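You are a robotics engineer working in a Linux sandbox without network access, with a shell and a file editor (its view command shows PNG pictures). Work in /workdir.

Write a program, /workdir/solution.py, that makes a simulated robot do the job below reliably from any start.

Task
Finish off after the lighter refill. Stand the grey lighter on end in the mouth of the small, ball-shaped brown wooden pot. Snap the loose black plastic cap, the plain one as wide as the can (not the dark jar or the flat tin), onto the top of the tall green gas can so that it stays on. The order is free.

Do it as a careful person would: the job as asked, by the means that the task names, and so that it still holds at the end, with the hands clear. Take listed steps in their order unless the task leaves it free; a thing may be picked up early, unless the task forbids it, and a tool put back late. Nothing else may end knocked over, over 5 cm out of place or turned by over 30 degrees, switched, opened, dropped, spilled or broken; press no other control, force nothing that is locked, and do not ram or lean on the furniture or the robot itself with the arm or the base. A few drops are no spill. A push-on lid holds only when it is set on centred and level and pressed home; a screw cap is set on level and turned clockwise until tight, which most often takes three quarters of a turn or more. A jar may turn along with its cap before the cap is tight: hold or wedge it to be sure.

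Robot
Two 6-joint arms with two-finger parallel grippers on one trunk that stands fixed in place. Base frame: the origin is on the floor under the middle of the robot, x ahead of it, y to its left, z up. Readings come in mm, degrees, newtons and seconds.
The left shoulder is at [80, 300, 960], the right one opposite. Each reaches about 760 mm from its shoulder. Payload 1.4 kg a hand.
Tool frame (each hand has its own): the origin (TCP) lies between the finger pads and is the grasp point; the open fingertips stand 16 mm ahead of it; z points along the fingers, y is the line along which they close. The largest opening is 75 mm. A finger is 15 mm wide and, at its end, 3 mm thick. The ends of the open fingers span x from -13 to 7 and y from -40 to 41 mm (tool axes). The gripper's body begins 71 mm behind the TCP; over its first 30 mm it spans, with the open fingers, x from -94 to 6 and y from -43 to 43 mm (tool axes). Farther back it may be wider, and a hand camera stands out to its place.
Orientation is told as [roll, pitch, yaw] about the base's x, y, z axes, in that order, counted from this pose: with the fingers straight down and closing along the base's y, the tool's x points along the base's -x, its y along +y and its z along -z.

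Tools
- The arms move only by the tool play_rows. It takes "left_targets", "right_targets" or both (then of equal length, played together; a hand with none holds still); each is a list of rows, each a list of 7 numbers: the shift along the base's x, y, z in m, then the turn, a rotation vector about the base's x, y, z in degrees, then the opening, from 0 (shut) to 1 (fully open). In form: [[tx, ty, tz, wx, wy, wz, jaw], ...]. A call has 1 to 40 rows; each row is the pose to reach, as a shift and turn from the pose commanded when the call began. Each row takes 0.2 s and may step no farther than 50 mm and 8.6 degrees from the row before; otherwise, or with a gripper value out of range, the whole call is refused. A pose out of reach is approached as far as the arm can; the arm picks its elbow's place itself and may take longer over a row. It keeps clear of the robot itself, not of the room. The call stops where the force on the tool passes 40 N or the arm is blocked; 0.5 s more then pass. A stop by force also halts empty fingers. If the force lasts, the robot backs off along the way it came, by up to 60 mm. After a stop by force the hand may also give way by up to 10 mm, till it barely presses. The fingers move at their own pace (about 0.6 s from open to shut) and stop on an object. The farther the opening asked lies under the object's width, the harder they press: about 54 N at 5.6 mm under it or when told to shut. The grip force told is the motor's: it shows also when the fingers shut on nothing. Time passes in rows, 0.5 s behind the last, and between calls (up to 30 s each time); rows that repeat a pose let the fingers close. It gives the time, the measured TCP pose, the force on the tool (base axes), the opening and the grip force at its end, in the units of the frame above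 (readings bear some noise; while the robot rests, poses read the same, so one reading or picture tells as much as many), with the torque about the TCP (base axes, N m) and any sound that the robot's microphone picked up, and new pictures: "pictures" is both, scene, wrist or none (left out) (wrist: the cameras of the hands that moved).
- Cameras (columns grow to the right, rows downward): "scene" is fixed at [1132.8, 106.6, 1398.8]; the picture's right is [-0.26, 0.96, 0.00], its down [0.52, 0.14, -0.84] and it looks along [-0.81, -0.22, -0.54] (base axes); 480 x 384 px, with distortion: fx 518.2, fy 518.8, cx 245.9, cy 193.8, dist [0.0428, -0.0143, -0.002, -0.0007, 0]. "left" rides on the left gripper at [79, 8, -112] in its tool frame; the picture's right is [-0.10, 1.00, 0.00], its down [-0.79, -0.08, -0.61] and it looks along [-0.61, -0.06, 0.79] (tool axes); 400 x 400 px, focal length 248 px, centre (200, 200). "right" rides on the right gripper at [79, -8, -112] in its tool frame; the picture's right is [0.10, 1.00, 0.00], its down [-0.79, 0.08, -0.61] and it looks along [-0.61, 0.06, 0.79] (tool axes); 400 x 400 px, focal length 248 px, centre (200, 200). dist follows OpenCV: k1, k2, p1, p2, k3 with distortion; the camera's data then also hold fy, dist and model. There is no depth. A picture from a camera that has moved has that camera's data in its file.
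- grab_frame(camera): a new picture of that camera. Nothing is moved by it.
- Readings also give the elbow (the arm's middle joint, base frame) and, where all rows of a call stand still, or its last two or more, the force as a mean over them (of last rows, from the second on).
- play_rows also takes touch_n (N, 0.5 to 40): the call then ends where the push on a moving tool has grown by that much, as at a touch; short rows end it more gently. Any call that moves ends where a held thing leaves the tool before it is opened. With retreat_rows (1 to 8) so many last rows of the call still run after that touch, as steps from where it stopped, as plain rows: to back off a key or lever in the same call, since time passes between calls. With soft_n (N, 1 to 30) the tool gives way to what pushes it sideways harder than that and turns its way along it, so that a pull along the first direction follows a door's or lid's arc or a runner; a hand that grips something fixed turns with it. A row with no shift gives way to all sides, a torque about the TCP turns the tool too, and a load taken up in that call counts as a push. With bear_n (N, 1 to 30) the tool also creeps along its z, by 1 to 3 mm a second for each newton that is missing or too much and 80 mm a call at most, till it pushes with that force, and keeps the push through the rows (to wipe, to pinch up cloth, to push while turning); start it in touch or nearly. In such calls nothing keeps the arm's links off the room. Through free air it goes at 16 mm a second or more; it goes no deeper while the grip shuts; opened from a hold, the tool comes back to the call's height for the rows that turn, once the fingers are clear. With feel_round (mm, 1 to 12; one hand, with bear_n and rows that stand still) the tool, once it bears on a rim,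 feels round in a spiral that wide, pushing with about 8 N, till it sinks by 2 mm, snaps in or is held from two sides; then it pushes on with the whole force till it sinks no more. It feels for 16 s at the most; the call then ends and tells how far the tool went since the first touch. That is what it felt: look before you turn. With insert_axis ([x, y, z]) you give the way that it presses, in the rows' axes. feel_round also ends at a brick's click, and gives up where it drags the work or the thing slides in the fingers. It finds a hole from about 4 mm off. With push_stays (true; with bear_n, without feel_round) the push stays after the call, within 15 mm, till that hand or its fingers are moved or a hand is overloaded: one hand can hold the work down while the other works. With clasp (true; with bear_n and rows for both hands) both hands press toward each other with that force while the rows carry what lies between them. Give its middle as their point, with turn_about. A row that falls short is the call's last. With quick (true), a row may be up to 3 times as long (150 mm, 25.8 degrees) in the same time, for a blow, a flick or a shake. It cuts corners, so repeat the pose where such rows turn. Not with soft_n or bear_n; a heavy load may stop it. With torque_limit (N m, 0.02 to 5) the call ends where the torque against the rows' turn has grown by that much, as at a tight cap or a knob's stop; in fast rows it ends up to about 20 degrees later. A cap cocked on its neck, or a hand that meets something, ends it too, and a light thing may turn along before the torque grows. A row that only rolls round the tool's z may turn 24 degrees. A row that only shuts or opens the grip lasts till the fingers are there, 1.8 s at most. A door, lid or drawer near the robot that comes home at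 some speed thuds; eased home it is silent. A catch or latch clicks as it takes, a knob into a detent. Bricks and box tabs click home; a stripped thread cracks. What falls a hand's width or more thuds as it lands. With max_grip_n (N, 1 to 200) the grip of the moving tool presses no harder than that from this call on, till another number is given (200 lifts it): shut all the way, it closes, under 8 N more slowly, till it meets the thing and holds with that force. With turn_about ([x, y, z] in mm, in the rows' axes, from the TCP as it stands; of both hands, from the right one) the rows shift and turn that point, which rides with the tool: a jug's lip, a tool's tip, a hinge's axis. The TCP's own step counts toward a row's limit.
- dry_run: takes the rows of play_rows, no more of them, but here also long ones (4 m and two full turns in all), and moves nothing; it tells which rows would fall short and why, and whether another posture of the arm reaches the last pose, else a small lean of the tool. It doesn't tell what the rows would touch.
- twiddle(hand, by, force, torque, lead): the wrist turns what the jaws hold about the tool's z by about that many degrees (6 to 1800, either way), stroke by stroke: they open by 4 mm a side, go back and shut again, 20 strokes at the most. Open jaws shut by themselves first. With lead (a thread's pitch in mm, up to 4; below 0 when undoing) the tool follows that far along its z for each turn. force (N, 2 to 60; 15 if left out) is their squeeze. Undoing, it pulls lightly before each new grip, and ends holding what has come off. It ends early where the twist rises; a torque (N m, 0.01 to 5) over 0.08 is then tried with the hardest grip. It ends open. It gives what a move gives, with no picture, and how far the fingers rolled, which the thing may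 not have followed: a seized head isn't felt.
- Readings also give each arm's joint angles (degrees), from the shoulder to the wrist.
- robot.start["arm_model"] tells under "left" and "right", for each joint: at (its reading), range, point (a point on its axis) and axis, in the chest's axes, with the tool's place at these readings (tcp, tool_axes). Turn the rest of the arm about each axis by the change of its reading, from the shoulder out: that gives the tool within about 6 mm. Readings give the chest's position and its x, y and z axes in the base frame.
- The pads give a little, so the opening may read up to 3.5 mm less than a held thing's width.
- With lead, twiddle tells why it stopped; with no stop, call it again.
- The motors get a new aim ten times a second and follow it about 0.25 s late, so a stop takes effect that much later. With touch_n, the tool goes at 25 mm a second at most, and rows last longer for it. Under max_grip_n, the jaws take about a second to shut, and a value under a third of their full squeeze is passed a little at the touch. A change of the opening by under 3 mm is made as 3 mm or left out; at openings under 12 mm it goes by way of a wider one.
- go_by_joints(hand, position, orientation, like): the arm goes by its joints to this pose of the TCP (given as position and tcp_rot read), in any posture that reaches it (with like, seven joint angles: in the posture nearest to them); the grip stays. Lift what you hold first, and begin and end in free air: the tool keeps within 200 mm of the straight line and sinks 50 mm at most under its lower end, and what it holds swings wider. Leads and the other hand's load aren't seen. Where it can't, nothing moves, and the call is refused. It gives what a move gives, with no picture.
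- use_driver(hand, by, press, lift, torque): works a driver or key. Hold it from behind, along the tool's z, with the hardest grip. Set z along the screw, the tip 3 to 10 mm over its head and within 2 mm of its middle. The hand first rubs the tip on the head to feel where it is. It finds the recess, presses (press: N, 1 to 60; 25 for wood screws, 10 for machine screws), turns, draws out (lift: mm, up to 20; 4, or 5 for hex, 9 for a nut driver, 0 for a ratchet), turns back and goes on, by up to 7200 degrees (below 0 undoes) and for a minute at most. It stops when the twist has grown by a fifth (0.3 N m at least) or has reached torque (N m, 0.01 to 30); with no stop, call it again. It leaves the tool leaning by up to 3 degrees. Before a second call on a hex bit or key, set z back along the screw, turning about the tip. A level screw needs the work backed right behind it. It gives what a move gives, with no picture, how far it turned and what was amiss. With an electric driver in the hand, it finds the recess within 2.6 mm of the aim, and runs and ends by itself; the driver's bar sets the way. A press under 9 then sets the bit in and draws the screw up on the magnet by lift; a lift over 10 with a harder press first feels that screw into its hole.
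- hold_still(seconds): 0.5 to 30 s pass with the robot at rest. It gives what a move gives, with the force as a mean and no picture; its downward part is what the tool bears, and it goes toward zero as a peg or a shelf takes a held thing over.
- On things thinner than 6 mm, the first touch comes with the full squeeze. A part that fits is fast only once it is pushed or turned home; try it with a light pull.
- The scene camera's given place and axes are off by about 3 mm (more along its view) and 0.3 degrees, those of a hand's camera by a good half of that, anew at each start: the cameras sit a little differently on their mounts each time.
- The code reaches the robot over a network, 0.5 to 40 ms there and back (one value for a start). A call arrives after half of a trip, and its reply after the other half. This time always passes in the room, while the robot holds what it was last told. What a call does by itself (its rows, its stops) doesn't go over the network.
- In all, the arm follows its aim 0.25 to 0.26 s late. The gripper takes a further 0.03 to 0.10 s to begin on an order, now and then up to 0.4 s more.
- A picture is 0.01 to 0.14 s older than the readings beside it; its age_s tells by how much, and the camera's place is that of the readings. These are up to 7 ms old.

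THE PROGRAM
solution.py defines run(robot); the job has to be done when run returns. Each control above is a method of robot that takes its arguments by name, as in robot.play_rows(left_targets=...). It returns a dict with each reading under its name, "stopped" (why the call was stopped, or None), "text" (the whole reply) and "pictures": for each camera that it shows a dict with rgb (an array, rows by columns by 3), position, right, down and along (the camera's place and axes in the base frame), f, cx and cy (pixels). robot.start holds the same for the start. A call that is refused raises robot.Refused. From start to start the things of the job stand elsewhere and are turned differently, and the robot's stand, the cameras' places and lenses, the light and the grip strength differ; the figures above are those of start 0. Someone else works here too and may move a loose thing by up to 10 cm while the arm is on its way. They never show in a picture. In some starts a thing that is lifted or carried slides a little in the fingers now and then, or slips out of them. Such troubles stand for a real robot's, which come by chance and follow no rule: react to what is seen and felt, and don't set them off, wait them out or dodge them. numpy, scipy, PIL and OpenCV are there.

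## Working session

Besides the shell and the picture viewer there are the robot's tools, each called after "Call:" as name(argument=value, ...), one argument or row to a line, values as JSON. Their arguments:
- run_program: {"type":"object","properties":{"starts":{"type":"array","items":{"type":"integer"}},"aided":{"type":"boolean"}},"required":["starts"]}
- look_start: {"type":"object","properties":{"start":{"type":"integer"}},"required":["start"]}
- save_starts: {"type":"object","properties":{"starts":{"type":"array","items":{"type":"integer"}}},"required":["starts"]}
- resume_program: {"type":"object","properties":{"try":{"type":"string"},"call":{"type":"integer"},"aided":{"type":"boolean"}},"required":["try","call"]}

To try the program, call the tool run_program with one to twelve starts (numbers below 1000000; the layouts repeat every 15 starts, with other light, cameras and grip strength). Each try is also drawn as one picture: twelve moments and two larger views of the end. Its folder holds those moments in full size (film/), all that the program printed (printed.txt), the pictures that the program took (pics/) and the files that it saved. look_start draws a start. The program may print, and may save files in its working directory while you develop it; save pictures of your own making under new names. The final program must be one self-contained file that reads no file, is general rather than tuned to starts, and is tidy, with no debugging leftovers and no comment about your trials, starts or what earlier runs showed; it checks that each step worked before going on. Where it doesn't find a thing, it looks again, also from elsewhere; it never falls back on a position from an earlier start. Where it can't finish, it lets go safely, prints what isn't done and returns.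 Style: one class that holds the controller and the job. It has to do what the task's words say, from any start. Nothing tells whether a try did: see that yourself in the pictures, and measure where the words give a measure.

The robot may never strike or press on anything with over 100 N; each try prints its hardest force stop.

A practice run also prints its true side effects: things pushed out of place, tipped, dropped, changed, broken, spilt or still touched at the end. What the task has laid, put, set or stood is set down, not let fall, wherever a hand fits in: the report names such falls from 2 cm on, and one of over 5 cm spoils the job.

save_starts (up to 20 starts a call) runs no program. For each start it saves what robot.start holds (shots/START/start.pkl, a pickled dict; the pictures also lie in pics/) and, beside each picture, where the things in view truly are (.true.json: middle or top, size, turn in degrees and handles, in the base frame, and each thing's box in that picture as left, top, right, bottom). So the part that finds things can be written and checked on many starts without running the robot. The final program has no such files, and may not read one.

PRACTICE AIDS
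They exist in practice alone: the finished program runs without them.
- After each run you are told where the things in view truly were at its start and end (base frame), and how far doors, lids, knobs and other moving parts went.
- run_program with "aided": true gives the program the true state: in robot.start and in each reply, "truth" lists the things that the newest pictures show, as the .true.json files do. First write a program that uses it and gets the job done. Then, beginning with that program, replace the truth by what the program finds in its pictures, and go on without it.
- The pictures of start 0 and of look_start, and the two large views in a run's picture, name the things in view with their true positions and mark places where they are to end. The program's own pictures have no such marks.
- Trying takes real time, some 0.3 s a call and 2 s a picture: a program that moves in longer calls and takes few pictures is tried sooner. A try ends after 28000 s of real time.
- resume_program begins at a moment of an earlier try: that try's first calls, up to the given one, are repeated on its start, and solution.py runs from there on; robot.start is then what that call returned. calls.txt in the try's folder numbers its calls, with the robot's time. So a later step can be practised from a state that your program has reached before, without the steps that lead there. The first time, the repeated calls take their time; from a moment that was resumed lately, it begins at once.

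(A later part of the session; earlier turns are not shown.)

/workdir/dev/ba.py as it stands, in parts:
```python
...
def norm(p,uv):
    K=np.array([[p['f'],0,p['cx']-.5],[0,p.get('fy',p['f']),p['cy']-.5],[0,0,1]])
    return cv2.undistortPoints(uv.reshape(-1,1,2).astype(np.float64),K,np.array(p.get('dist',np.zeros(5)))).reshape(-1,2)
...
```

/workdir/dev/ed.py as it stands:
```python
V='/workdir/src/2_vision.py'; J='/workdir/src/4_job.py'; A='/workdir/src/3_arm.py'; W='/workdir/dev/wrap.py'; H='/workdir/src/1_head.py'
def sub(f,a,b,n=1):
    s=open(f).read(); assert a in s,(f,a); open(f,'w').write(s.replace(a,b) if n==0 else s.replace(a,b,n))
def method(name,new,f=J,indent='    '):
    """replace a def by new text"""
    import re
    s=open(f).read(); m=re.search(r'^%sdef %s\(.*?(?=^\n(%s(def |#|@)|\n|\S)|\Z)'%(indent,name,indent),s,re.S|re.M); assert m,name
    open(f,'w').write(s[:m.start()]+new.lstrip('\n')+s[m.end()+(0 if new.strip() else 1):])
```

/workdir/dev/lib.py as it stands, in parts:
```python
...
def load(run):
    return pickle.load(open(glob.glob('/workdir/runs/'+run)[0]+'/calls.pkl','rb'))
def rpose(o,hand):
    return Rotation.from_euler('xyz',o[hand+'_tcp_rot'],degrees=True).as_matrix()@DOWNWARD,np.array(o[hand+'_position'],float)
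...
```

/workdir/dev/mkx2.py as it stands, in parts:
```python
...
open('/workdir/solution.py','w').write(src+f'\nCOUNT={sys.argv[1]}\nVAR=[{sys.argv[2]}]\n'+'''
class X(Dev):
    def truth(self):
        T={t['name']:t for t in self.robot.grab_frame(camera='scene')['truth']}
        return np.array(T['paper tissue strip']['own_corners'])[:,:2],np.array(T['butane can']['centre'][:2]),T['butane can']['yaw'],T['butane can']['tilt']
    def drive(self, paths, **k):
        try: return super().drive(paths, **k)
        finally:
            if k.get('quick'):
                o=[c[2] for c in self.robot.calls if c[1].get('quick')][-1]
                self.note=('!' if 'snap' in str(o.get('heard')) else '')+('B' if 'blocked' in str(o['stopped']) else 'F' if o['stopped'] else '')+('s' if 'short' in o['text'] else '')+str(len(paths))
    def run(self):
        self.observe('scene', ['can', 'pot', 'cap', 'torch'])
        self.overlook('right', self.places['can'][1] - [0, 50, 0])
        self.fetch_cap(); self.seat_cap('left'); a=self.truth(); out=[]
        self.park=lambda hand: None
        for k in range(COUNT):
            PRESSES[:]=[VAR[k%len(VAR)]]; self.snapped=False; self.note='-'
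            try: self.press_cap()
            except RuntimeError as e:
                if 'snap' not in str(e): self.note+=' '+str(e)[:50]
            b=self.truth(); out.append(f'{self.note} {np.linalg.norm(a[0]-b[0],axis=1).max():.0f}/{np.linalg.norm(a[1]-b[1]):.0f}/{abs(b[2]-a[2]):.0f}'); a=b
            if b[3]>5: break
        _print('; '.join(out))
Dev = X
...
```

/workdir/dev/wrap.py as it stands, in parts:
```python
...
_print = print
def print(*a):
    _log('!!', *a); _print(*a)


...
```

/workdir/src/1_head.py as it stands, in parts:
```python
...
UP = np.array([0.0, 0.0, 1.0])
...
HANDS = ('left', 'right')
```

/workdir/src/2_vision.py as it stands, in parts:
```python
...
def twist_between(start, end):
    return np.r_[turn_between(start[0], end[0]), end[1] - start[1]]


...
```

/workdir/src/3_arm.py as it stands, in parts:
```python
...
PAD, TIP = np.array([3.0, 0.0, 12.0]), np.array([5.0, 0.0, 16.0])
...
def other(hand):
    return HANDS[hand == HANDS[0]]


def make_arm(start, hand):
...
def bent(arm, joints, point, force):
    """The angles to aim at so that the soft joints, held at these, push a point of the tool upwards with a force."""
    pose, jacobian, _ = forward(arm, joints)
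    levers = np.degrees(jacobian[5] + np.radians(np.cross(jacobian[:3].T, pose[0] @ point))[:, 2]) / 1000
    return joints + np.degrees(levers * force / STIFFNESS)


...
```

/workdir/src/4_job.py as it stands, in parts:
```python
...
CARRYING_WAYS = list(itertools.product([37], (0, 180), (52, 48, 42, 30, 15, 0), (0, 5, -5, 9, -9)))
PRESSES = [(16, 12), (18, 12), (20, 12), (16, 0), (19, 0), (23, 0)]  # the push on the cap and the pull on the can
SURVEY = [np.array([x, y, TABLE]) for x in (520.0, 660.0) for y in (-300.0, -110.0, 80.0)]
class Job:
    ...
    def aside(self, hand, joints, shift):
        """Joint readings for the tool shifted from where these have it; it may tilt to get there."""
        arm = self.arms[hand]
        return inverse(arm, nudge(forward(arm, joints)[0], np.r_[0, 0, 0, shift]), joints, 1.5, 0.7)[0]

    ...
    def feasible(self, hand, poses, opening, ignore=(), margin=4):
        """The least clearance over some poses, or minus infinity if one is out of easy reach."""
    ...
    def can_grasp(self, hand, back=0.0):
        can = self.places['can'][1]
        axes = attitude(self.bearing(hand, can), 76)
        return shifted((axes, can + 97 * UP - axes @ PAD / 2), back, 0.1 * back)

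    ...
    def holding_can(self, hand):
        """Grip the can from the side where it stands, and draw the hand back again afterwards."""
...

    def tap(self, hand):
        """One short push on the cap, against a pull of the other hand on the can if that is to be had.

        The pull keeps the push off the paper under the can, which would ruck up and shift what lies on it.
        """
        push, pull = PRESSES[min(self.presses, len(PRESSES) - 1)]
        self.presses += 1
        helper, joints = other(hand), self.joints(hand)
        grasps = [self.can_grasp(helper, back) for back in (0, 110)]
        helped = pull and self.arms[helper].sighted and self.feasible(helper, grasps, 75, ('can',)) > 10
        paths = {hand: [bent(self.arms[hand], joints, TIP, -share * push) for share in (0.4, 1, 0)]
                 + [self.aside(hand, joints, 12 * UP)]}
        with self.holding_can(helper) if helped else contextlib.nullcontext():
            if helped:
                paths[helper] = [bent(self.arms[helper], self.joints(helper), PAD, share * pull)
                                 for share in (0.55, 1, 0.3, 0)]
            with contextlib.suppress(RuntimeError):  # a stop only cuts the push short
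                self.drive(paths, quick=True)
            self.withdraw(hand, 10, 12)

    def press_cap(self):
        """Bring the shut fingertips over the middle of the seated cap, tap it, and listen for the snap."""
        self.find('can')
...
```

Call:
run_program(
  starts=[450015,882178,734512],
  aided=true,
)

```text
start 450015: the program ran to its end; ended at 335 s after 230 calls; force stops 0; side effects: none; picture: runs/052_start450015/film.png
truly, at the start (base frame, mm): pocket lighter middle [528.0, 45.0, 768.0], turned -85.0 degrees; small wooden pot middle [569.0, -249.0, 784.0], turned 132.0 degrees; butane can middle [549.0, 113.0, 857.0], turned -75.0 degrees; square file middle [483.0, 267.0, 763.0], turned -65.0 degrees; mechanical pencil middle [549.0, 219.0, 764.0], turned -48.0 degrees; steel micro spatula middle [515.0, 155.0, 762.0], turned 6.0 degrees; stubby screwdriver middle [612.0, 221.0, 770.0], turned 14.0 degrees; ballpoint pen middle [616.0, 215.0, 765.0], turned -94.0 degrees; thick filling nozzle middle [500.0, 78.0, 767.0], turned 0.0 degrees; clipper lever middle [654.0, 291.0, 767.0], turned to -0.0 degrees (shut 0.0, open 360.0); nail clipper middle [655.0, 293.0, 765.0], turned -109.0 degrees; chewing gum pack middle [667.0, 234.0, 764.0], turned -39.0 degrees; paper tissue strip middle [530.0, 26.0, 761.0], its own corners [[477.0, -143.0, 760.0], [573.0, -143.0, 760.0], [595.0, 195.0, 771.0], [491.0, 179.0, 763.0]], 100% lying open; splitter socket middle [615.0, 95.0, 765.0], turned 88.0 degrees; splitter plug middle [679.0, 174.0, 765.0], turned 34.0 degrees; smoked box lid middle [732.0, 311.0, 863.0], turned to -0.0 degrees (shut 0.0, open 110.0)
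truly, at the end (base frame, mm): pocket lighter middle [528.0, 47.0, 768.0], turned -84.0 degrees; small wooden pot middle [569.0, -249.0, 784.0], turned 132.0 degrees; butane can middle [542.0, 130.0, 857.0], turned -77.0 degrees; can cap middle [542.0, 128.0, 959.0], turned 8.0 degrees; paper tissue strip middle [530.0, 27.0, 762.0], its own corners [[481.0, -143.0, 760.0], [576.0, -141.0, 760.0], [588.0, 197.0, 779.0], [493.0, 174.0, 782.0]], 100% lying open; push pin middle [539.0, 6.0, 765.0], turned 77.0 degrees; steel micro spatula middle [514.0, 159.0, 762.0], turned 8.0 degrees; splitter socket middle [602.0, 97.0, 765.0], turned 82.0 degrees; splitter socket middle [615.0, 95.0, 765.0], turned 88.0 degrees; wrapped plaster middle [619.0, 40.0, 760.0], its own corners [[596.0, -1.0, 760.0], [661.0, 59.0, 760.0], [661.0, 59.0, 760.0], [581.0, 23.0, 761.0]], 100% lying open; thin gold ring middle [633.0, 118.0, 762.0], turned 19.0 degrees; mechanical pencil middle [549.0, 219.0, 764.0], turned -48.0 degrees; splitter lead middle [630.0, 142.0, 764.0]; splitter lead middle [638.0, 138.0, 764.0]; gold cluster ring middle [649.0, 108.0, 763.0], turned 53.0 degrees; stubby screwdriver middle [612.0, 221.0, 770.0], turned 14.0 degrees
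truly, parts that move: clipper lever turns from 0 (shut) to 360 (open) degrees: -0 at the start, -0 to -0 on the way, -0 at the end; smoked box lid turns from 0 (shut) to 110 (open) degrees: -0 at the start, -0 to -0 on the way, -0 at the end; valve stem slides from 0 (shut) to 2 (open) mm: -0 at the start, -0 to -0 on the way, -0 at the end; torch button slides from 0 (shut) to 2 (open) mm: -0 at the start, -0 to -0 on the way, -0 at the end; gas lever slides from 0 (shut) to 3 (open) mm: -0 at the start, -0 to -0 on the way, -0 at the end
!Bs2 0/1/0; Bs2 0/1/0; Bs2 0/2/0; Bs2 2/4/0; Bs2 1/0/0; Bs2 3/5/2; Bs2 4/1/0; Bs2 7/4/0
t 334.8 calls 230 pics 78 cpu 29

start 882178: the program ran to its end; ended at 85 s after 52 calls; force stops 0; side effects: none; picture: runs/052_start882178/film.png
truly, at the start (base frame, mm): pocket lighter middle [528.0, 95.0, 768.0], turned -85.0 degrees; small wooden pot middle [636.0, -224.0, 784.0], turned 173.0 degrees; butane can middle [549.0, 163.0, 857.0], turned -75.0 degrees; square file middle [483.0, 317.0, 763.0], turned -65.0 degrees; steel micro spatula middle [515.0, 205.0, 762.0], turned 6.0 degrees; mechanical pencil middle [549.0, 269.0, 764.0], turned -48.0 degrees; stubby screwdriver middle [612.0, 271.0, 770.0], turned 14.0 degrees; thick filling nozzle middle [500.0, 128.0, 767.0], turned 0.0 degrees; ballpoint pen middle [616.0, 265.0, 765.0], turned -94.0 degrees; splitter lead middle [630.0, 192.0, 764.0]; paper tissue strip middle [530.0, 76.0, 761.0], its own corners [[477.0, -93.0, 760.0], [573.0, -93.0, 760.0], [595.0, 245.0, 771.0], [491.0, 229.0, 763.0]], 100% lying open; splitter socket middle [602.0, 147.0, 765.0], turned 82.0 degrees; clipper lever middle [654.0, 341.0, 767.0], turned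 to -0.0 degrees (shut 0.0, open 360.0); nail clipper middle [655.0, 343.0, 765.0], turned -109.0 degrees; splitter lead middle [638.0, 188.0, 764.0]; splitter socket middle [615.0, 145.0, 765.0], turned 88.0 degrees
truly, at the end (base frame, mm): pocket lighter middle [529.0, 95.0, 768.0], turned -85.0 degrees; small wooden pot middle [636.0, -224.0, 784.0], turned 173.0 degrees; butane can middle [549.0, 162.0, 857.0], turned -75.0 degrees; can cap middle [549.0, 163.0, 960.0], turned 11.0 degrees; thick filling nozzle middle [500.0, 129.0, 767.0], turned 5.0 degrees; paper tissue strip middle [530.0, 76.0, 761.0], its own corners [[477.0, -93.0, 760.0], [573.0, -93.0, 760.0], [596.0, 245.0, 771.0], [492.0, 230.0, 763.0]], 100% lying open; push pin middle [538.0, 55.0, 765.0], turned 76.0 degrees; gas lever middle [563.0, 90.0, 768.0], slid to -0.0 (shut 0.0, open 3.0); steel micro spatula middle [515.0, 205.0, 762.0], turned 6.0 degrees; splitter socket middle [602.0, 147.0, 765.0], turned 82.0 degrees; wrapped plaster middle [619.0, 90.0, 760.0], its own corners [[596.0, 49.0, 760.0], [661.0, 109.0, 760.0], [661.0, 109.0, 760.0], [581.0, 73.0, 761.0]], 100% lying open; splitter socket middle [615.0, 145.0, 765.0], turned 88.0 degrees; thin gold ring middle [633.0, 168.0, 762.0], turned 19.0 degrees; splitter lead middle [630.0, 192.0, 764.0]; mechanical pencil middle [549.0, 269.0, 764.0], turned -48.0 degrees; splitter lead middle [638.0, 188.0, 764.0]
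truly, parts that move: clipper lever turns from 0 (shut) to 360 (open) degrees: -0 at the start, -0 to -0 on the way, -0 at the end; valve stem slides from 0 (shut) to 2 (open) mm: -0 at the start, -0 to -0 on the way, -0 at the end; torch button slides from 0 (shut) to 2 (open) mm: -0 at the start, -0 to -0 on the way, -0 at the end; gas lever slides from 0 (shut) to 3 (open) mm: -0 at the start, -0 to -0 on the way, -0 at the end
Traceback (most recent call last):
  File "solution.py", line 1493, in drive
    try: return super().drive(paths, **k)
                ~~~~~~~~~~~~~^^^^^^^^^^^^
  File "solution.py", line 1420, in drive
    return super().drive(paths, **k)
           ~~~~~~~~~~~~~^^^^^^^^^^^^
  File "solution.py", line 635, in drive
    self.reading = self.robot.play_rows(**options)
                   ~~~~~~~~~~~~~~~~~~~~^^^^^^^^^^^
  File "solution.py", line 1372, in call
    o = getattr(s.r, name)(**k)
Refused: give rows for one hand, or as many for the one as for the other

During handling of the above exception, another exception occurred:

Traceback (most recent call last):
  File "solution.py", line 1475, in run
    job.run()
    ~~~~~~~^^
  File "solution.py", line 1505, in run
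    try: self.press_cap()
         ~~~~~~~~~~~~~~^^
  File "solution.py", line 1454, in f
    return getattr(Job, name)(s, *a, **k)
           ~~~~~~~~~~~~~~~~~~^^^^^^^^^^^^
  File "solution.py", line 1169, in press_cap
    self.tap(hand)
    ~~~~~~~~^^^^^^
  File "solution.py", line 1454, in f
    return getattr(Job, name)(s, *a, **k)
           ~~~~~~~~~~~~~~~~~~^^^^^^^^^^^^
  File "solution.py", line 1142, in tap
    self.drive(paths, quick=True)
    ~~~~~~~~~~^^^^^^^^^^^^^^^^^^^
  File "solution.py", line 1496, in drive
    o=[c[2] for c in self.robot.calls if c[1].get('quick')][-1]
      ~~~~~~~~~~~~~~~~~~~~~~~~~~~~~~~~~~~~~~~~~~~~~~~~~~~~~^^^^
IndexError: list index out of range

t 84.9 calls 51 pics 22 cpu 8

start 734512: the program ran to its end; ended at 337 s after 230 calls; force stops 0; side effects: none; picture: runs/052_start734512/film.png
truly, at the start (base frame, mm): pocket lighter middle [478.0, 45.0, 768.0], turned -85.0 degrees; small wooden pot middle [647.0, -277.0, 784.0], turned -46.0 degrees; butane can middle [499.0, 113.0, 857.0], turned -75.0 degrees; square file middle [433.0, 267.0, 763.0], turned -65.0 degrees; mechanical pencil middle [499.0, 219.0, 764.0], turned -48.0 degrees; steel micro spatula middle [465.0, 155.0, 762.0], turned 6.0 degrees; stubby screwdriver middle [562.0, 221.0, 770.0], turned 14.0 degrees; ballpoint pen middle [566.0, 215.0, 765.0], turned -94.0 degrees; clipper lever middle [604.0, 291.0, 767.0], turned to -0.0 degrees (shut 0.0, open 360.0); nail clipper middle [605.0, 293.0, 765.0], turned -109.0 degrees; thick filling nozzle middle [450.0, 78.0, 767.0], turned 0.0 degrees; brass spacer middle [618.0, 331.0, 764.0], turned 16.0 degrees; chewing gum pack middle [617.0, 234.0, 764.0], turned -39.0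 degrees; splitter lead middle [580.0, 142.0, 764.0]; splitter lead middle [588.0, 138.0, 764.0]; splitter socket middle [552.0, 97.0, 765.0], turned 82.0 degrees
truly, at the end (base frame, mm): pocket lighter middle [478.0, 45.0, 768.0], turned -85.0 degrees; small wooden pot middle [647.0, -277.0, 784.0], turned -46.0 degrees; butane can middle [486.0, 124.0, 857.0], turned -72.0 degrees; can cap middle [486.0, 124.0, 959.0], turned 13.0 degrees; thick filling nozzle middle [450.0, 79.0, 767.0], turned 0.0 degrees; paper tissue strip middle [480.0, 25.0, 763.0], its own corners [[428.0, -143.0, 760.0], [523.0, -143.0, 760.0], [540.0, 190.0, 790.0], [442.0, 177.0, 772.0]], 100% lying open; push pin middle [488.0, 4.0, 765.0], turned 76.0 degrees; splitter socket middle [552.0, 97.0, 765.0], turned 82.0 degrees; splitter socket middle [565.0, 95.0, 765.0], turned 88.0 degrees; wrapped plaster middle [569.0, 40.0, 760.0], its own corners [[546.0, -1.0, 760.0], [611.0, 59.0, 760.0], [611.0, 59.0, 760.0], [531.0, 23.0, 761.0]], 100% lying open; thin gold ring middle [583.0, 118.0, 762.0], turned 19.0 degrees; mechanical pencil middle [499.0, 219.0, 764.0], turned -48.0 degrees; splitter lead middle [580.0, 142.0, 764.0]; splitter lead middle [588.0, 138.0, 764.0]; gold cluster ring middle [599.0, 108.0, 763.0], turned 53.0 degrees; stubby screwdriver middle [562.0, 221.0, 770.0], turned 14.0 degrees
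truly, parts that move: clipper lever turns from 0 (shut) to 360 (open) degrees: -0 at the start, -0 to -0 on the way, -0 at the end; valve stem slides from 0 (shut) to 2 (open) mm: -0 at the start, -0 to -0 on the way, -0 at the end; torch button slides from 0 (shut) to 2 (open) mm: -0 at the start, -0 to -0 on the way, -0 at the end; gas lever slides from 0 (shut) to 3 (open) mm: -0 at the start, -0 to -0 on the way, -0 at the end
!Bs2 0/3/1; Bs2 0/2/0; 2 1/3/1; 2 2/7/0; 2 5/1/0; 2 6/3/0; 2 2/1/0; Bs2 1/0/1
t 336.6 calls 230 pics 80 cpu 33
```

```bash
cd /workdir/dev; cat > e51.py <<'EOF'
from ed import *
sub(J,"PRESSES = [(16, 12), (18, 12), (20, 12), (16, 0), (19, 0), (23, 0)]  # the push on the cap and the pull on the can",
 "PRESSES = [(20, 11), (22, 11), (24, 11), (15, 0), (18, 0), (22, 0)]  # the push on the cap and the pull on the can\nCAN_LIFT = 4.5")
method('tap','''
    def tap(self, hand):
        """One short push on the cap. If it can, the other hand lifts the can to the fingertips and pulls against it.

        That keeps the push off the paper under the can, which would ruck up and shift what lies on it.
        """
        push, pull = PRESSES[min(self.presses, len(PRESSES) - 1)]
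        self.presses += 1
        helper, joints = other(hand), self.joints(hand)
        raised = self.aside(hand, joints, 10 * UP)
        grasps = [self.can_grasp(helper, back) for back in (0, 110)]
        if pull and self.arms[helper].sighted and self.feasible(helper, grasps, 75, ('can',)) > 10:
            with self.holding_can(helper), contextlib.suppress(RuntimeError):  # a stop only cuts the push short
                pulls = np.r_[np.linspace(0, CAN_LIFT, 4), CAN_LIFT, CAN_LIFT, pull, np.linspace(CAN_LIFT, 0, 7)]
                pushes = push * (pulls == pull)
                self.drive({hand: [bent(self.arms[hand], raised, TIP, -force) for force in pushes],
                            helper: [bent(self.arms[helper], self.joints(helper), PAD, force) for force in pulls]},
                           quick=True)
        else:
            path = [bent(self.arms[hand], joints, TIP, -share * push) for share in (0.4, 1, 0)]
            self.drive({hand: path + [raised]}, quick=True)
''')
EOF
python3 e51.py; OMP_NUM_THREADS=1 python3 mock.py 15 1 | cut -c1-200;  python3 mkx2.py 6 "(20,11)"
```

```text
0 FAIL  ONEHAND can [549. 113.] pot [ 569. -249.] rows 558 calls 56 cpu 3 (3, 'pot') ['^^^^^^^^^^^^^^^^^^^^^^^^^^^^^^^^^^^^^^^^^^^^^^^^^^^^^^^^^^^^^^^^^\n               quick=True)\n               ^^^
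```

Call:
run_program(
  starts=[450015,882178,534937],
  aided=true,
)

```text
start 450015: the program ran to its end; ended at 85 s after 52 calls; force stops 0; side effects: none; picture: runs/053_start450015/film.png
truly, at the start (base frame, mm): pocket lighter middle [528.0, 45.0, 768.0], turned -85.0 degrees; small wooden pot middle [569.0, -249.0, 784.0], turned 132.0 degrees; butane can middle [549.0, 113.0, 857.0], turned -75.0 degrees; square file middle [483.0, 267.0, 763.0], turned -65.0 degrees; mechanical pencil middle [549.0, 219.0, 764.0], turned -48.0 degrees; steel micro spatula middle [515.0, 155.0, 762.0], turned 6.0 degrees; stubby screwdriver middle [612.0, 221.0, 770.0], turned 14.0 degrees; ballpoint pen middle [616.0, 215.0, 765.0], turned -94.0 degrees; thick filling nozzle middle [500.0, 78.0, 767.0], turned 0.0 degrees; clipper lever middle [654.0, 291.0, 767.0], turned to -0.0 degrees (shut 0.0, open 360.0); nail clipper middle [655.0, 293.0, 765.0], turned -109.0 degrees; chewing gum pack middle [667.0, 234.0, 764.0], turned -39.0 degrees; paper tissue strip middle [530.0, 26.0, 761.0], its own corners [[477.0, -143.0, 760.0], [573.0, -143.0, 760.0], [595.0, 195.0, 771.0], [491.0, 179.0, 763.0]], 100% lying open; splitter socket middle [615.0, 95.0, 765.0], turned 88.0 degrees; splitter plug middle [679.0, 174.0, 765.0], turned 34.0 degrees; smoked box lid middle [732.0, 311.0, 863.0], turned to -0.0 degrees (shut 0.0, open 110.0)
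truly, at the end (base frame, mm): pocket lighter middle [528.0, 45.0, 768.0], turned -85.0 degrees; small wooden pot middle [569.0, -249.0, 784.0], turned 132.0 degrees; butane can middle [547.0, 113.0, 857.0], turned -75.0 degrees; can cap middle [547.0, 113.0, 960.0], turned 10.0 degrees; thick filling nozzle middle [500.0, 78.0, 767.0], turned 0.0 degrees; paper tissue strip middle [530.0, 26.0, 761.0], its own corners [[477.0, -143.0, 760.0], [573.0, -143.0, 760.0], [595.0, 195.0, 771.0], [490.0, 179.0, 763.0]], 100% lying open; push pin middle [538.0, 3.0, 765.0], turned 76.0 degrees; gas lever middle [562.0, 39.0, 768.0], slid to -0.0 (shut 0.0, open 3.0); steel micro spatula middle [515.0, 155.0, 762.0], turned 6.0 degrees; splitter socket middle [602.0, 97.0, 765.0], turned 82.0 degrees; wrapped plaster middle [619.0, 40.0, 760.0], its own corners [[596.0, -1.0, 760.0], [661.0, 59.0, 760.0], [661.0, 59.0, 760.0], [581.0, 23.0, 761.0]], 100% lying open; splitter socket middle [615.0, 95.0, 765.0], turned 88.0 degrees; thin gold ring middle [633.0, 118.0, 762.0], turned 19.0 degrees; splitter lead middle [630.0, 142.0, 764.0]; mechanical pencil middle [549.0, 219.0, 764.0], turned -48.0 degrees; splitter lead middle [638.0, 138.0, 764.0]
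truly, parts that move: clipper lever turns from 0 (shut) to 360 (open) degrees: -0 at the start, -0 to -0 on the way, -0 at the end; smoked box lid turns from 0 (shut) to 110 (open) degrees: -0 at the start, -0 to -0 on the way, -0 at the end; valve stem slides from 0 (shut) to 2 (open) mm: -0 at the start, -0 to -0 on the way, -0 at the end; torch button slides from 0 (shut) to 2 (open) mm: -0 at the start, -0 to -0 on the way, -0 at the end; gas lever slides from 0 (shut) to 3 (open) mm: -0 at the start, -0 to -0 on the way, -0 at the end
Traceback (most recent call last):
  File "solution.py", line 1495, in drive
    try: return super().drive(paths, **k)
                ~~~~~~~~~~~~~^^^^^^^^^^^^
  File "solution.py", line 1422, in drive
    return super().drive(paths, **k)
           ~~~~~~~~~~~~~^^^^^^^^^^^^
  File "solution.py", line 636, in drive
    self.reading = self.robot.play_rows(**options)
                   ~~~~~~~~~~~~~~~~~~~~^^^^^^^^^^^
  File "solution.py", line 1374, in call
    o = getattr(s.r, name)(**k)
Refused: give rows for one hand, or as many for the one as for the other

During handling of the above exception, another exception occurred:

Traceback (most recent call last):
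  File "solution.py", line 1477, in run
    job.run()
    ~~~~~~~^^
  File "solution.py", line 1507, in run
    try: self.press_cap()
         ~~~~~~~~~~~~~~^^
  File "solution.py", line 1456, in f
    return getattr(Job, name)(s, *a, **k)
           ~~~~~~~~~~~~~~~~~~^^^^^^^^^^^^
  File "solution.py", line 1171, in press_cap
    self.tap(hand)
    ~~~~~~~~^^^^^^
  File "solution.py", line 1456, in f
    return getattr(Job, name)(s, *a, **k)
           ~~~~~~~~~~~~~~~~~~^^^^^^^^^^^^
  File "solution.py", line 1140, in tap
    self.drive({hand: [bent(self.arms[hand], raised, TIP, -force) for force in pushes],
    ~~~~~~~~~~^^^^^^^^^^^^^^^^^^^^^^^^^^^^^^^^^^^^^^^^^^^^^^^^^^^^^^^^^^^^^^^^^^^^^^^^^
  File "solution.py", line 1498, in drive
    o=[c[2] for c in self.robot.calls if c[1].get('quick')][-1]
      ~~~~~~~~~~~~~~~~~~~~~~~~~~~~~~~~~~~~~~~~~~~~~~~~~~~~~^^^^
IndexError: list index out of range

t 84.9 calls 51 pics 22 cpu 8

start 882178: the program ran to its end; ended at 175 s after 106 calls; force stops 0; side effects: none; picture: runs/053_start882178/film.png
truly, at the start (base frame, mm): pocket lighter middle [528.0, 95.0, 768.0], turned -85.0 degrees; small wooden pot middle [636.0, -224.0, 784.0], turned 173.0 degrees; butane can middle [549.0, 163.0, 857.0], turned -75.0 degrees; square file middle [483.0, 317.0, 763.0], turned -65.0 degrees; steel micro spatula middle [515.0, 205.0, 762.0], turned 6.0 degrees; mechanical pencil middle [549.0, 269.0, 764.0], turned -48.0 degrees; stubby screwdriver middle [612.0, 271.0, 770.0], turned 14.0 degrees; thick filling nozzle middle [500.0, 128.0, 767.0], turned 0.0 degrees; ballpoint pen middle [616.0, 265.0, 765.0], turned -94.0 degrees; splitter lead middle [630.0, 192.0, 764.0]; paper tissue strip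 middle [530.0, 76.0, 761.0], its own corners [[477.0, -93.0, 760.0], [573.0, -93.0, 760.0], [595.0, 245.0, 771.0], [491.0, 229.0, 763.0]], 100% lying open; splitter socket middle [602.0, 147.0, 765.0], turned 82.0 degrees; clipper lever middle [654.0, 341.0, 767.0], turned to -0.0 degrees (shut 0.0, open 360.0); nail clipper middle [655.0, 343.0, 765.0], turned -109.0 degrees; splitter lead middle [638.0, 188.0, 764.0]; splitter socket middle [615.0, 145.0, 765.0], turned 88.0 degrees
truly, at the end (base frame, mm): pocket lighter middle [528.0, 97.0, 768.0], turned -83.0 degrees; small wooden pot middle [636.0, -224.0, 784.0], turned 173.0 degrees; butane can middle [531.0, 184.0, 859.0], turned -73.0 degrees; can cap middle [532.0, 173.0, 960.0], turned 12.0 degrees; thick filling nozzle middle [499.0, 131.0, 767.0], turned -2.0 degrees; paper tissue strip middle [529.0, 78.0, 761.0], its own corners [[480.0, -91.0, 760.0], [575.0, -89.0, 761.0], [591.0, 244.0, 774.0], [487.0, 230.0, 764.0]], 100% lying open; push pin middle [538.0, 57.0, 765.0], turned 75.0 degrees; steel micro spatula middle [515.0, 205.0, 762.0], turned 6.0 degrees; splitter socket middle [602.0, 147.0, 765.0], turned 82.0 degrees; wrapped plaster middle [619.0, 73.0, 760.0], its own corners [[608.0, 27.0, 760.0], [653.0, 103.0, 760.0], [653.0, 103.0, 760.0], [588.0, 45.0, 761.0]], 100% lying open; splitter socket middle [615.0, 145.0, 765.0], turned 88.0 degrees; thin gold ring middle [633.0, 168.0, 762.0], turned 19.0 degrees; mechanical pencil middle [549.0, 269.0, 764.0], turned -48.0 degrees; splitter lead middle [630.0, 192.0, 764.0]; splitter lead middle [638.0, 188.0, 764.0]; gold cluster ring middle [649.0, 158.0, 763.0], turned 53.0 degrees
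truly, parts that move: clipper lever turns from 0 (shut) to 360 (open) degrees: -0 at the start, -0 to -0 on the way, -0 at the end; valve stem slides from 0 (shut) to 2 (open) mm: -0 at the start, -0 to -0 on the way, -0 at the end; torch button slides from 0 (shut) to 2 (open) mm: -0 at the start, -0 to -0 on the way, -0 at the end; gas lever slides from 0 (shut) to 3 (open) mm: -0 at the start, -0 to -0 on the way, -0 at the end
!Bs2 6/7/2; Bs2 6/11/2; Bs2 2/11/2
t 174.8 calls 106 pics 40 cpu 16

start 534937: the program ran to its end; ended at 269 s after 170 calls; force stops 0; side effects: none; picture: runs/053_start534937/film.png
truly, at the start (base frame, mm): pocket lighter middle [478.0, 45.0, 768.0], turned -85.0 degrees; small wooden pot middle [647.0, -277.0, 784.0], turned -46.0 degrees; butane can middle [499.0, 113.0, 857.0], turned -75.0 degrees; square file middle [433.0, 267.0, 763.0], turned -65.0 degrees; mechanical pencil middle [499.0, 219.0, 764.0], turned -48.0 degrees; steel micro spatula middle [465.0, 155.0, 762.0], turned 6.0 degrees; stubby screwdriver middle [562.0, 221.0, 770.0], turned 14.0 degrees; ballpoint pen middle [566.0, 215.0, 765.0], turned -94.0 degrees; clipper lever middle [604.0, 291.0, 767.0], turned to -0.0 degrees (shut 0.0, open 360.0); nail clipper middle [605.0, 293.0, 765.0], turned -109.0 degrees; brass spacer middle [618.0, 331.0, 764.0], turned 16.0 degrees; thick filling nozzle middle [450.0, 78.0, 767.0], turned 0.0 degrees; chewing gum pack middle [617.0, 234.0, 764.0], turned -39.0 degrees; splitter lead middle [580.0, 142.0, 764.0]; splitter lead middle [588.0, 138.0, 764.0]; splitter socket middle [552.0, 97.0, 765.0], turned 82.0 degrees
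truly, at the end (base frame, mm): pocket lighter middle [479.0, 45.0, 768.0], turned -85.0 degrees; small wooden pot middle [647.0, -277.0, 784.0], turned -46.0 degrees; butane can middle [510.0, 141.0, 857.0], turned -81.0 degrees; can cap middle [510.0, 141.0, 959.0], turned 11.0 degrees; paper tissue strip middle [480.0, 25.0, 762.0], its own corners [[427.0, -143.0, 760.0], [523.0, -143.0, 760.0], [543.0, 188.0, 776.0], [443.0, 180.0, 768.0]], 100% lying open; push pin middle [488.0, 5.0, 765.0], turned 76.0 degrees; steel micro spatula middle [462.0, 166.0, 762.0], turned 23.0 degrees; splitter socket middle [552.0, 97.0, 765.0], turned 82.0 degrees; splitter socket middle [565.0, 95.0, 765.0], turned 88.0 degrees; wrapped plaster middle [569.0, 40.0, 760.0], its own corners [[546.0, -1.0, 760.0], [611.0, 59.0, 760.0], [611.0, 59.0, 760.0], [531.0, 23.0, 761.0]], 100% lying open; thin gold ring middle [583.0, 118.0, 762.0], turned 19.0 degrees; splitter lead middle [580.0, 142.0, 764.0]; mechanical pencil middle [499.0, 219.0, 764.0], turned -48.0 degrees; splitter lead middle [588.0, 138.0, 764.0]; gold cluster ring middle [599.0, 108.0, 763.0], turned 53.0 degrees; stubby screwdriver middle [562.0, 221.0, 770.0], turned 14.0 degrees
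truly, parts that move: clipper lever turns from 0 (shut) to 360 (open) degrees: -0 at the start, -0 to -0 on the way, -0 at the end; valve stem slides from 0 (shut) to 2 (open) mm: -0 at the start, -0 to -0 on the way, -0 at the end; torch button slides from 0 (shut) to 2 (open) mm: -0 at the start, -0 to -0 on the way, -0 at the end
2 3/12/1; !Bs2 3/5/1; 2 4/3/4; 2 13/4/1; 2 12/3/0; 2 3/14/3
t 267.9 calls 170 pics 62 cpu 25
```

```bash
cd /workdir; cat > dev/q.py <<'EOF'
from lib import *
for run in sys.argv[1:]:
    L=load(run); C=L['calls']; arms={h:make_arm(L['start'],h) for h in HANDS}; prev=None; print(run)
    for i,(n,k,o) in enumerate(C):
        if k.get('quick'):
            d={h:twist_between(rpose(prev,h),rpose(o,h)).round() for h in HANDS}
            pk={h:np.array(k[h+'_targets'])[np.linalg.norm(np.array(k[h+'_targets'])[:,:3],axis=1).argmax()][:6]*[1e3,1e3,1e3,1,1,1] for h in HANDS if h+'_targets' in k}
            print(' ',i+1,'L',d['left'][3:].astype(int).tolist(),'R',d['right'].astype(int).tolist(),'peak',[v.round().astype(int).tolist() for v in pk.values()],'pitch',round(prev['left_tcp_rot'][1]),(o['stopped'] or '')[11:30])
        if n!='grab_frame': prev=o
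EOF
cd dev; python3 q.py 052_start450015 052_start734512 053_start882178 053_start534937
```

```text
052_start450015
  46 L [2, 2, -3] R [0, 0, 0, 0, 0, 1] peak [[-47, 24, -91, 7, 19, 1], [14, 11, 174, 19, -20, -1]] pitch -32 row 3 (right hand):
  71 L [0, 1, -3] R [0, 0, 0, -1, 1, 1] peak [[-48, 19, -95, 8, 19, 0], [13, 12, 175, 19, -20, 0]] pitch -32 row 3 (right hand):
  94 L [3, 1, -2] R [0, 0, 0, 1, -1, 1] peak [[-47, 23, -89, 7, 19, 1], [14, 10, 176, 19, -20, -1]] pitch -32 row 3 (left hand): 
  121 L [0, 2, -2] R [0, 0, 0, 0, 1, 1] peak [[-50, 21, -91, 8, 19, 0], [14, 10, 173, 19, -20, -1]] pitch -32 row 3 (right hand):
  144 L [3, 1, -2] R [0, 0, 0, 0, 0, 1] peak [[-48, 24, -89, 7, 19, 1], [14, 11, 176, 19, -20, -1]] pitch -32 row 3 (right hand):
  167 L [0, 0, -2] R [0, 0, 0, 0, 0, 1] peak [[-49, 19, -88, 7, 19, 0], [14, 12, 176, 19, -20, 0]] pitch -32 row 3 (right hand):
  192 L [3, -1, 0] R [0, 0, 0, 1, 0, 1] peak [[-49, 15, -89, 6, 19, 0], [11, 11, 178, 20, -20, 0]] pitch -32 row 3 (right hand):
  221 L [2, 0, 0] R [0, 0, 0, -1, 2, 1] peak [[-49, 15, -87, 6, 19, 0], [11, 9, 180, 20, -20, -1]] pitch -31 row 3 (right hand):
052_start734512
  47 L [-2, 2, -7] R [0, 0, 0, -1, 2, 1] peak [[-36, 15, -72, 6, 16, 0], [22, 20, 162, 18, -19, 0]] pitch -25 row 3 (right hand):
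  70 L [-4, 1, -6] R [0, 0, 0, 0, 1, 1] peak [[-38, 15, -72, 6, 16, 0], [21, 19, 165, 19, -19, 0]] pitch -26 row 3 (right hand):
  93 L [1, 0, 6] R [0, 0, 0, 0, 0, 0] peak [[-30, 12, -69, 6, 14, 0], [23, 20, 162, 19, -19, -1]] pitch -22 
  117 L [0, 0, 9] R [0, 0, 0, -4, 2, -1] peak [[-30, 12, -69, 6, 14, 0], [24, 23, 153, 18, -18, 0]] pitch -22 
  143 L [1, 1, 7] R [0, 0, 0, 0, 0, 0] peak [[-31, 12, -68, 6, 14, 0], [25, 22, 164, 19, -19, -1]] pitch -22 
  169 L [-1, 0, 9] R [0, 0, 0, -2, -1, -1] peak [[-32, 12, -66, 6, 14, 0], [22, 21, 152, 18, -18, 0]] pitch -22 
  195 L [0, 1, 8] R [0, 0, 0, -1, 0, 0] peak [[-31, 11, -67, 5, 14, 0], [24, 22, 160, 19, -18, -1]] pitch -22 
  221 L [-3, -1, -7] R [0, 0, 0, 0, 0, 1] peak [[-33, 7, -67, 5, 15, 0], [22, 21, 165, 19, -19, 0]] pitch -22 row 3 (right hand):
053_start882178
  44 L [-3, 2, -4] R [0, 0, 1, -5, 4, 2] peak [[-55, 17, -87, 7, 22, 0], [12, 14, 167, 18, -18, 1]] pitch -29 row 8 (right hand):
  66 L [-3, 7, -2] R [1, 0, 2, -6, 8, 5] peak [[-54, 20, -85, 6, 22, 0], [11, 13, 172, 18, -18, 1]] pitch -29 row 8 (right hand):
  98 L [-7, 7, -7] R [0, 1, 2, -7, 5, 3] peak [[-55, 19, -85, 6, 23, 1], [12, 14, 168, 18, -17, 1]] pitch -29 row 8 (right hand):
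053_start534937
  53 L [6, -5, 6] R [4, -4, 0, 7, 8, 30] peak [[-45, 13, -75, 8, 19, 0], [21, 22, 150, 17, -18, 0]] pitch -25 
  74 L [-2, 0, -7] R [-1, 1, 1, -3, 2, 2] peak [[-44, 13, -76, 8, 19, -1], [23, 20, 152, 17, -18, -1]] pitch -25 row 8 (right hand):
  96 L [4, -1, 12] R [0, 0, 0, 0, 1, 0] peak [[-46, 16, -75, 7, 20, 0], [22, 20, 153, 18, -18, -1]] pitch -26 
  119 L [0, 5, 10] R [0, 0, 0, -1, 0, 0] peak [[-37, 18, -73, 7, 18, 1], [21, 18, 150, 18, -17, -1]] pitch -23 
  140 L [6, 0, 0] R [0, 0, 0, 1, 1, 0] peak [[-40, 15, -71, 7, 18, 0], [22, 20, 151, 18, -17, -1]] pitch -24 
  163 L [3, -1, 12] R [4, -3, 0, 6, 6, 29] peak [[-39, 13, -70, 6, 18, 0], [22, 20, 153, 18, -17, -1]] pitch -23 
```

```bash
cd /workdir/dev; cat > e52.py <<'EOF'
from ed import *
sub(J,"PRESSES = [(20, 11), (22, 11), (24, 11), (15, 0), (18, 0), (22, 0)]  # the push on the cap and the pull on the can\nCAN_LIFT = 4.5",
 "PRESSES = [(16, 11), (18, 11), (20, 11), (15, 0), (18, 0), (22, 0)]  # the push on the cap and the pull on the can")
method('tap','''
    def tap(self, hand):
        """One short push on the cap, against a pull of the other hand on the can if that is to be had.

        The pull keeps the push off the paper under the can, which would ruck up and shift what lies on it.
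        """
        push, pull = PRESSES[min(self.presses, len(PRESSES) - 1)]
        self.presses += 1
        helper, joints = other(hand), self.joints(hand)
        grasps = [self.can_grasp(helper, back) for back in (0, 110)]
        helped = pull and self.arms[helper].sighted and self.feasible(helper, grasps, 75, ('can',)) > 10
        paths = {hand: [bent(self.arms[hand], joints, TIP, -share * push) for share in (0.4, 1, 0.15)]
                 + [self.aside(hand, joints, 12 * UP)]}
        with self.holding_can(helper) if helped else contextlib.nullcontext():
            if helped:
                paths[helper] = [bent(self.arms[helper], self.joints(helper), PAD, share * pull)
                                 for share in (0.45, 1, 0.3, 0)]
            with contextlib.suppress(RuntimeError):  # a stop only cuts the push short
                self.drive(paths, quick=True)
''')
sub('/workdir/dev/mkx2.py',"""        try: return super().drive(paths, **k)
""","""        if k.get('max_grip_n')==50 or k.get('quick'): self.ph.append(self.truth())
        try: return super().drive(paths, **k)
""")
sub('/workdir/dev/mkx2.py',"""            if k.get('quick'):
                o=""","""            if k.get('quick'):
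                self.ph.append(self.truth())
                o=""")
sub('/workdir/dev/mkx2.py',"self.note='-'","self.note='-'; self.ph=[]")
sub('/workdir/dev/mkx2.py',"""out.append(f'{self.note} {np.linalg.norm(a[0]-b[0],axis=1).max():.0f}/{np.linalg.norm(a[1]-b[1]):.0f}/{abs(b[2]-a[2]):.0f}'); a=b""",
 """P=self.ph+[b]; out.append(self.note+' '+' '.join(f'{np.linalg.norm(a[0]-b[0],axis=1).max():.0f}/{np.linalg.norm(a[1]-b[1]):.0f}/{b[3]}' for a,b in zip(P,P[1:])))""")
sub('/workdir/dev/mkx2.py',"        _print('; '.join(out))","        _print('; '.join(out), 'nozzle', self.robot.truth['thick filling nozzle']['centre'])")
sub('/workdir/dev/mkx2.py',"class X(Dev):\n","class X(Dev):\n    ph=[]\n")
EOF
python3 e52.py; OMP_NUM_THREADS=1 python3 mock.py 15 1 | cut -c1-200; OMP_NUM_THREADS=1 python3 mock.py 15 2 | cut -c1-200;  python3 mkx2.py 6 "(16,11)"
```

```text
(no output)
```

Call:
run_program(
  starts=[450015,882178,534937],
  aided=true,
)

```text
start 450015: the program ran to its end; ended at 261 s after 182 calls; force stops 0; side effects: none; picture: runs/054_start450015/film.png
truly, at the start (base frame, mm): pocket lighter middle [528.0, 45.0, 768.0], turned -85.0 degrees; small wooden pot middle [569.0, -249.0, 784.0], turned 132.0 degrees; butane can middle [549.0, 113.0, 857.0], turned -75.0 degrees; square file middle [483.0, 267.0, 763.0], turned -65.0 degrees; mechanical pencil middle [549.0, 219.0, 764.0], turned -48.0 degrees; steel micro spatula middle [515.0, 155.0, 762.0], turned 6.0 degrees; stubby screwdriver middle [612.0, 221.0, 770.0], turned 14.0 degrees; ballpoint pen middle [616.0, 215.0, 765.0], turned -94.0 degrees; thick filling nozzle middle [500.0, 78.0, 767.0], turned 0.0 degrees; clipper lever middle [654.0, 291.0, 767.0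], turned to -0.0 degrees (shut 0.0, open 360.0); nail clipper middle [655.0, 293.0, 765.0], turned -109.0 degrees; chewing gum pack middle [667.0, 234.0, 764.0], turned -39.0 degrees; paper tissue strip middle [530.0, 26.0, 761.0], its own corners [[477.0, -143.0, 760.0], [573.0, -143.0, 760.0], [595.0, 195.0, 771.0], [491.0, 179.0, 763.0]], 100% lying open; splitter socket middle [615.0, 95.0, 765.0], turned 88.0 degrees; splitter plug middle [679.0, 174.0, 765.0], turned 34.0 degrees; smoked box lid middle [732.0, 311.0, 863.0], turned to -0.0 degrees (shut 0.0, open 110.0)
truly, at the end (base frame, mm): pocket lighter middle [529.0, 46.0, 768.0], turned -85.0 degrees; small wooden pot middle [569.0, -249.0, 784.0], turned 132.0 degrees; butane can middle [546.0, 119.0, 857.0], turned -76.0 degrees; can cap middle [545.0, 118.0, 959.0], turned 8.0 degrees; thick filling nozzle middle [501.0, 81.0, 767.0], turned -6.0 degrees; paper tissue strip middle [532.0, 28.0, 762.0], its own corners [[477.0, -139.0, 760.0], [572.0, -141.0, 760.0], [600.0, 192.0, 768.0], [495.0, 180.0, 766.0]], 100% lying open; push pin middle [535.0, -2.0, 765.0], turned -123.0 degrees; steel micro spatula middle [515.0, 155.0, 762.0], turned 6.0 degrees; splitter socket middle [602.0, 97.0, 765.0], turned 82.0 degrees; wrapped plaster middle [619.0, 40.0, 760.0], its own corners [[596.0, -1.0, 760.0], [661.0, 59.0, 760.0], [661.0, 59.0, 760.0], [581.0, 23.0, 761.0]], 100% lying open; splitter socket middle [615.0, 95.0, 765.0], turned 88.0 degrees; thin gold ring middle [633.0, 118.0, 762.0], turned 19.0 degrees; splitter lead middle [630.0, 142.0, 764.0]; mechanical pencil middle [549.0, 219.0, 764.0], turned -48.0 degrees; splitter lead middle [638.0, 138.0, 764.0]; gold cluster ring middle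 [649.0, 108.0, 763.0], turned 53.0 degrees
truly, parts that move: clipper lever turns from 0 (shut) to 360 (open) degrees: -0 at the start, -0 to -0 on the way, -0 at the end; smoked box lid turns from 0 (shut) to 110 (open) degrees: -0 at the start, -0 to -0 on the way, -0 at the end; valve stem slides from 0 (shut) to 2 (open) mm: -0 at the start, -0 to -0 on the way, -0 at the end; torch button slides from 0 (shut) to 2 (open) mm: -0 at the start, -0 to -0 on the way, -0 at the end; gas lever slides from 0 (shut) to 3 (open) mm: -0 at the start, -0 to -0 on the way, -0 at the end
!Bs2 1/0/0 1/0/0 3/1/0; Bs2 1/0/0 0/1/0 1/1/0; Bs2 1/0/0 4/1/0 1/0/0; Bs2 1/1/1 1/0/0 0/1/0; Bs2 0/1/0 1/1/0 0/1/0; Bs2 0/0/0 1/1/0 0/1/0 nozzle [501.0, 79.0, 767.0]
t 260.2 calls 182 pics 57 cpu 28

start 882178: the program ran to its end; ended at 290 s after 198 calls; force stops 0; side effects: none; picture: runs/054_start882178/film.png
truly, at the start (base frame, mm): pocket lighter middle [528.0, 95.0, 768.0], turned -85.0 degrees; small wooden pot middle [636.0, -224.0, 784.0], turned 173.0 degrees; butane can middle [549.0, 163.0, 857.0], turned -75.0 degrees; square file middle [483.0, 317.0, 763.0], turned -65.0 degrees; steel micro spatula middle [515.0, 205.0, 762.0], turned 6.0 degrees; mechanical pencil middle [549.0, 269.0, 764.0], turned -48.0 degrees; stubby screwdriver middle [612.0, 271.0, 770.0], turned 14.0 degrees; thick filling nozzle middle [500.0, 128.0, 767.0], turned 0.0 degrees; ballpoint pen middle [616.0, 265.0, 765.0], turned -94.0 degrees; splitter lead middle [630.0, 192.0, 764.0]; paper tissue strip middle [530.0, 76.0, 761.0], its own corners [[477.0, -93.0, 760.0], [573.0, -93.0, 760.0], [595.0, 245.0, 771.0], [491.0, 229.0, 763.0]], 100% lying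 open; splitter socket middle [602.0, 147.0, 765.0], turned 82.0 degrees; clipper lever middle [654.0, 341.0, 767.0], turned to -0.0 degrees (shut 0.0, open 360.0); nail clipper middle [655.0, 343.0, 765.0], turned -109.0 degrees; splitter lead middle [638.0, 188.0, 764.0]; splitter socket middle [615.0, 145.0, 765.0], turned 88.0 degrees
truly, at the end (base frame, mm): pocket lighter middle [527.0, 96.0, 768.0], turned -82.0 degrees; small wooden pot middle [636.0, -224.0, 784.0], turned 173.0 degrees; butane can middle [537.0, 182.0, 857.0], turned -97.0 degrees; can cap middle [537.0, 182.0, 959.0], turned -11.0 degrees; thick filling nozzle middle [496.0, 127.0, 767.0], turned -24.0 degrees; paper tissue strip middle [528.0, 77.0, 762.0], its own corners [[485.0, -93.0, 760.0], [580.0, -88.0, 760.0], [579.0, 243.0, 783.0], [480.0, 222.0, 774.0]], 100% lying open; push pin middle [538.0, 57.0, 765.0], turned 71.0 degrees; splitter socket middle [602.0, 147.0, 765.0], turned 82.0 degrees; splitter socket middle [615.0, 145.0, 765.0], turned 88.0 degrees; wrapped plaster middle [620.0, 90.0, 760.0], its own corners [[596.0, 49.0, 760.0], [661.0, 109.0, 760.0], [661.0, 109.0, 760.0], [582.0, 72.0, 761.0]], 100% lying open; thin gold ring middle [633.0, 168.0, 762.0], turned 19.0 degrees; mechanical pencil middle [549.0, 269.0, 764.0], turned -48.0 degrees; splitter lead middle [630.0, 192.0, 764.0]; splitter lead middle [638.0, 188.0, 764.0]; gold cluster ring middle [649.0, 158.0, 763.0], turned 53.0 degrees; stubby screwdriver middle [612.0, 271.0, 770.0], turned 14.0 degrees
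truly, parts that move: clipper lever turns from 0 (shut) to 360 (open) degrees: -0 at the start, -0 to -0 on the way, -0 at the end; valve stem slides from 0 (shut) to 2 (open) mm: -0 at the start, -0 to -0 on the way, -0 at the end; torch button slides from 0 (shut) to 2 (open) mm: -0 at the start, -0 to -0 on the way, -0 at the end; gas lever slides from 0 (shut) to 3 (open) mm: -0 at the start, -0 to -0 on the way, -0 at the end
!Bs2 1/1/0 1/1/0 0/0/0; Bs2 0/1/1 0/3/1 7/1/0; Bs2 1/1/0 2/3/1 7/5/0; Bs2 0/1/0 11/6/0 2/1/0; Bs2 1/1/0 6/1/1 2/4/0; Bs2 2/1/0 7/6/0 8/3/0 nozzle [496.0, 127.0, 767.0]
t 289.4 calls 198 pics 65 cpu 32

start 534937: the program ran to its end; ended at 265 s after 194 calls; force stops 0; side effects: none; picture: runs/054_start534937/film.png
truly, at the start (base frame, mm): pocket lighter middle [478.0, 45.0, 768.0], turned -85.0 degrees; small wooden pot middle [647.0, -277.0, 784.0], turned -46.0 degrees; butane can middle [499.0, 113.0, 857.0], turned -75.0 degrees; square file middle [433.0, 267.0, 763.0], turned -65.0 degrees; mechanical pencil middle [499.0, 219.0, 764.0], turned -48.0 degrees; steel micro spatula middle [465.0, 155.0, 762.0], turned 6.0 degrees; stubby screwdriver middle [562.0, 221.0, 770.0], turned 14.0 degrees; ballpoint pen middle [566.0, 215.0, 765.0], turned -94.0 degrees; clipper lever middle [604.0, 291.0, 767.0], turned to -0.0 degrees (shut 0.0, open 360.0); nail clipper middle [605.0, 293.0, 765.0], turned -109.0 degrees; brass spacer middle [618.0, 331.0, 764.0], turned 16.0 degrees; thick filling nozzle middle [450.0, 78.0, 767.0], turned 0.0 degrees; chewing gum pack middle [617.0, 234.0, 764.0], turned -39.0 degrees; splitter lead middle [580.0, 142.0, 764.0]; splitter lead middle [588.0, 138.0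, 764.0]; splitter socket middle [552.0, 97.0, 765.0], turned 82.0 degrees
truly, at the end (base frame, mm): pocket lighter middle [478.0, 46.0, 768.0], turned -85.0 degrees; small wooden pot middle [647.0, -277.0, 784.0], turned -46.0 degrees; butane can middle [494.0, 121.0, 857.0], turned -73.0 degrees; can cap middle [493.0, 121.0, 959.0], turned 12.0 degrees; thick filling nozzle middle [450.0, 79.0, 767.0], turned -9.0 degrees; paper tissue strip middle [481.0, 26.0, 762.0], its own corners [[429.0, -143.0, 760.0], [524.0, -142.0, 760.0], [547.0, 191.0, 774.0], [443.0, 179.0, 775.0]], 100% lying open; push pin middle [488.0, 5.0, 765.0], turned 76.0 degrees; steel micro spatula middle [465.0, 155.0, 762.0], turned 7.0 degrees; splitter socket middle [552.0, 97.0, 765.0], turned 82.0 degrees; wrapped plaster middle [569.0, 40.0, 760.0], its own corners [[546.0, -1.0, 760.0], [611.0, 59.0, 760.0], [611.0, 59.0, 760.0], [531.0, 23.0, 761.0]], 100% lying open; splitter socket middle [565.0, 95.0, 765.0], turned 88.0 degrees; thin gold ring middle [583.0, 118.0, 762.0], turned 19.0 degrees; splitter lead middle [580.0, 142.0, 764.0]; mechanical pencil middle [499.0, 219.0, 764.0], turned -48.0 degrees; splitter lead middle [588.0, 138.0, 764.0]; gold cluster ring middle [599.0, 108.0, 763.0], turned 53.0 degrees
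truly, parts that move: clipper lever turns from 0 (shut) to 360 (open) degrees: -0 at the start, -0 to -0 on the way, -0 at the end; valve stem slides from 0 (shut) to 2 (open) mm: -0 at the start, -0 to -0 on the way, -0 at the end; torch button slides from 0 (shut) to 2 (open) mm: -0 at the start, -0 to -0 on the way, -0 at the end
!2 0/0/0 1/1/1 1/1/0; Bs2 0/0/0 0/2/0 0/1/0; Bs2 0/1/0 0/1/0 7/2/0; Bs2 0/1/0 1/1/0 0/0/0; 2 0/0/0 0/1/0 0/1/0; 2 1/2/1 3/5/1 2/2/0 nozzle [450.0, 79.0, 767.0]
t 264.1 calls 194 pics 64 cpu 31
```

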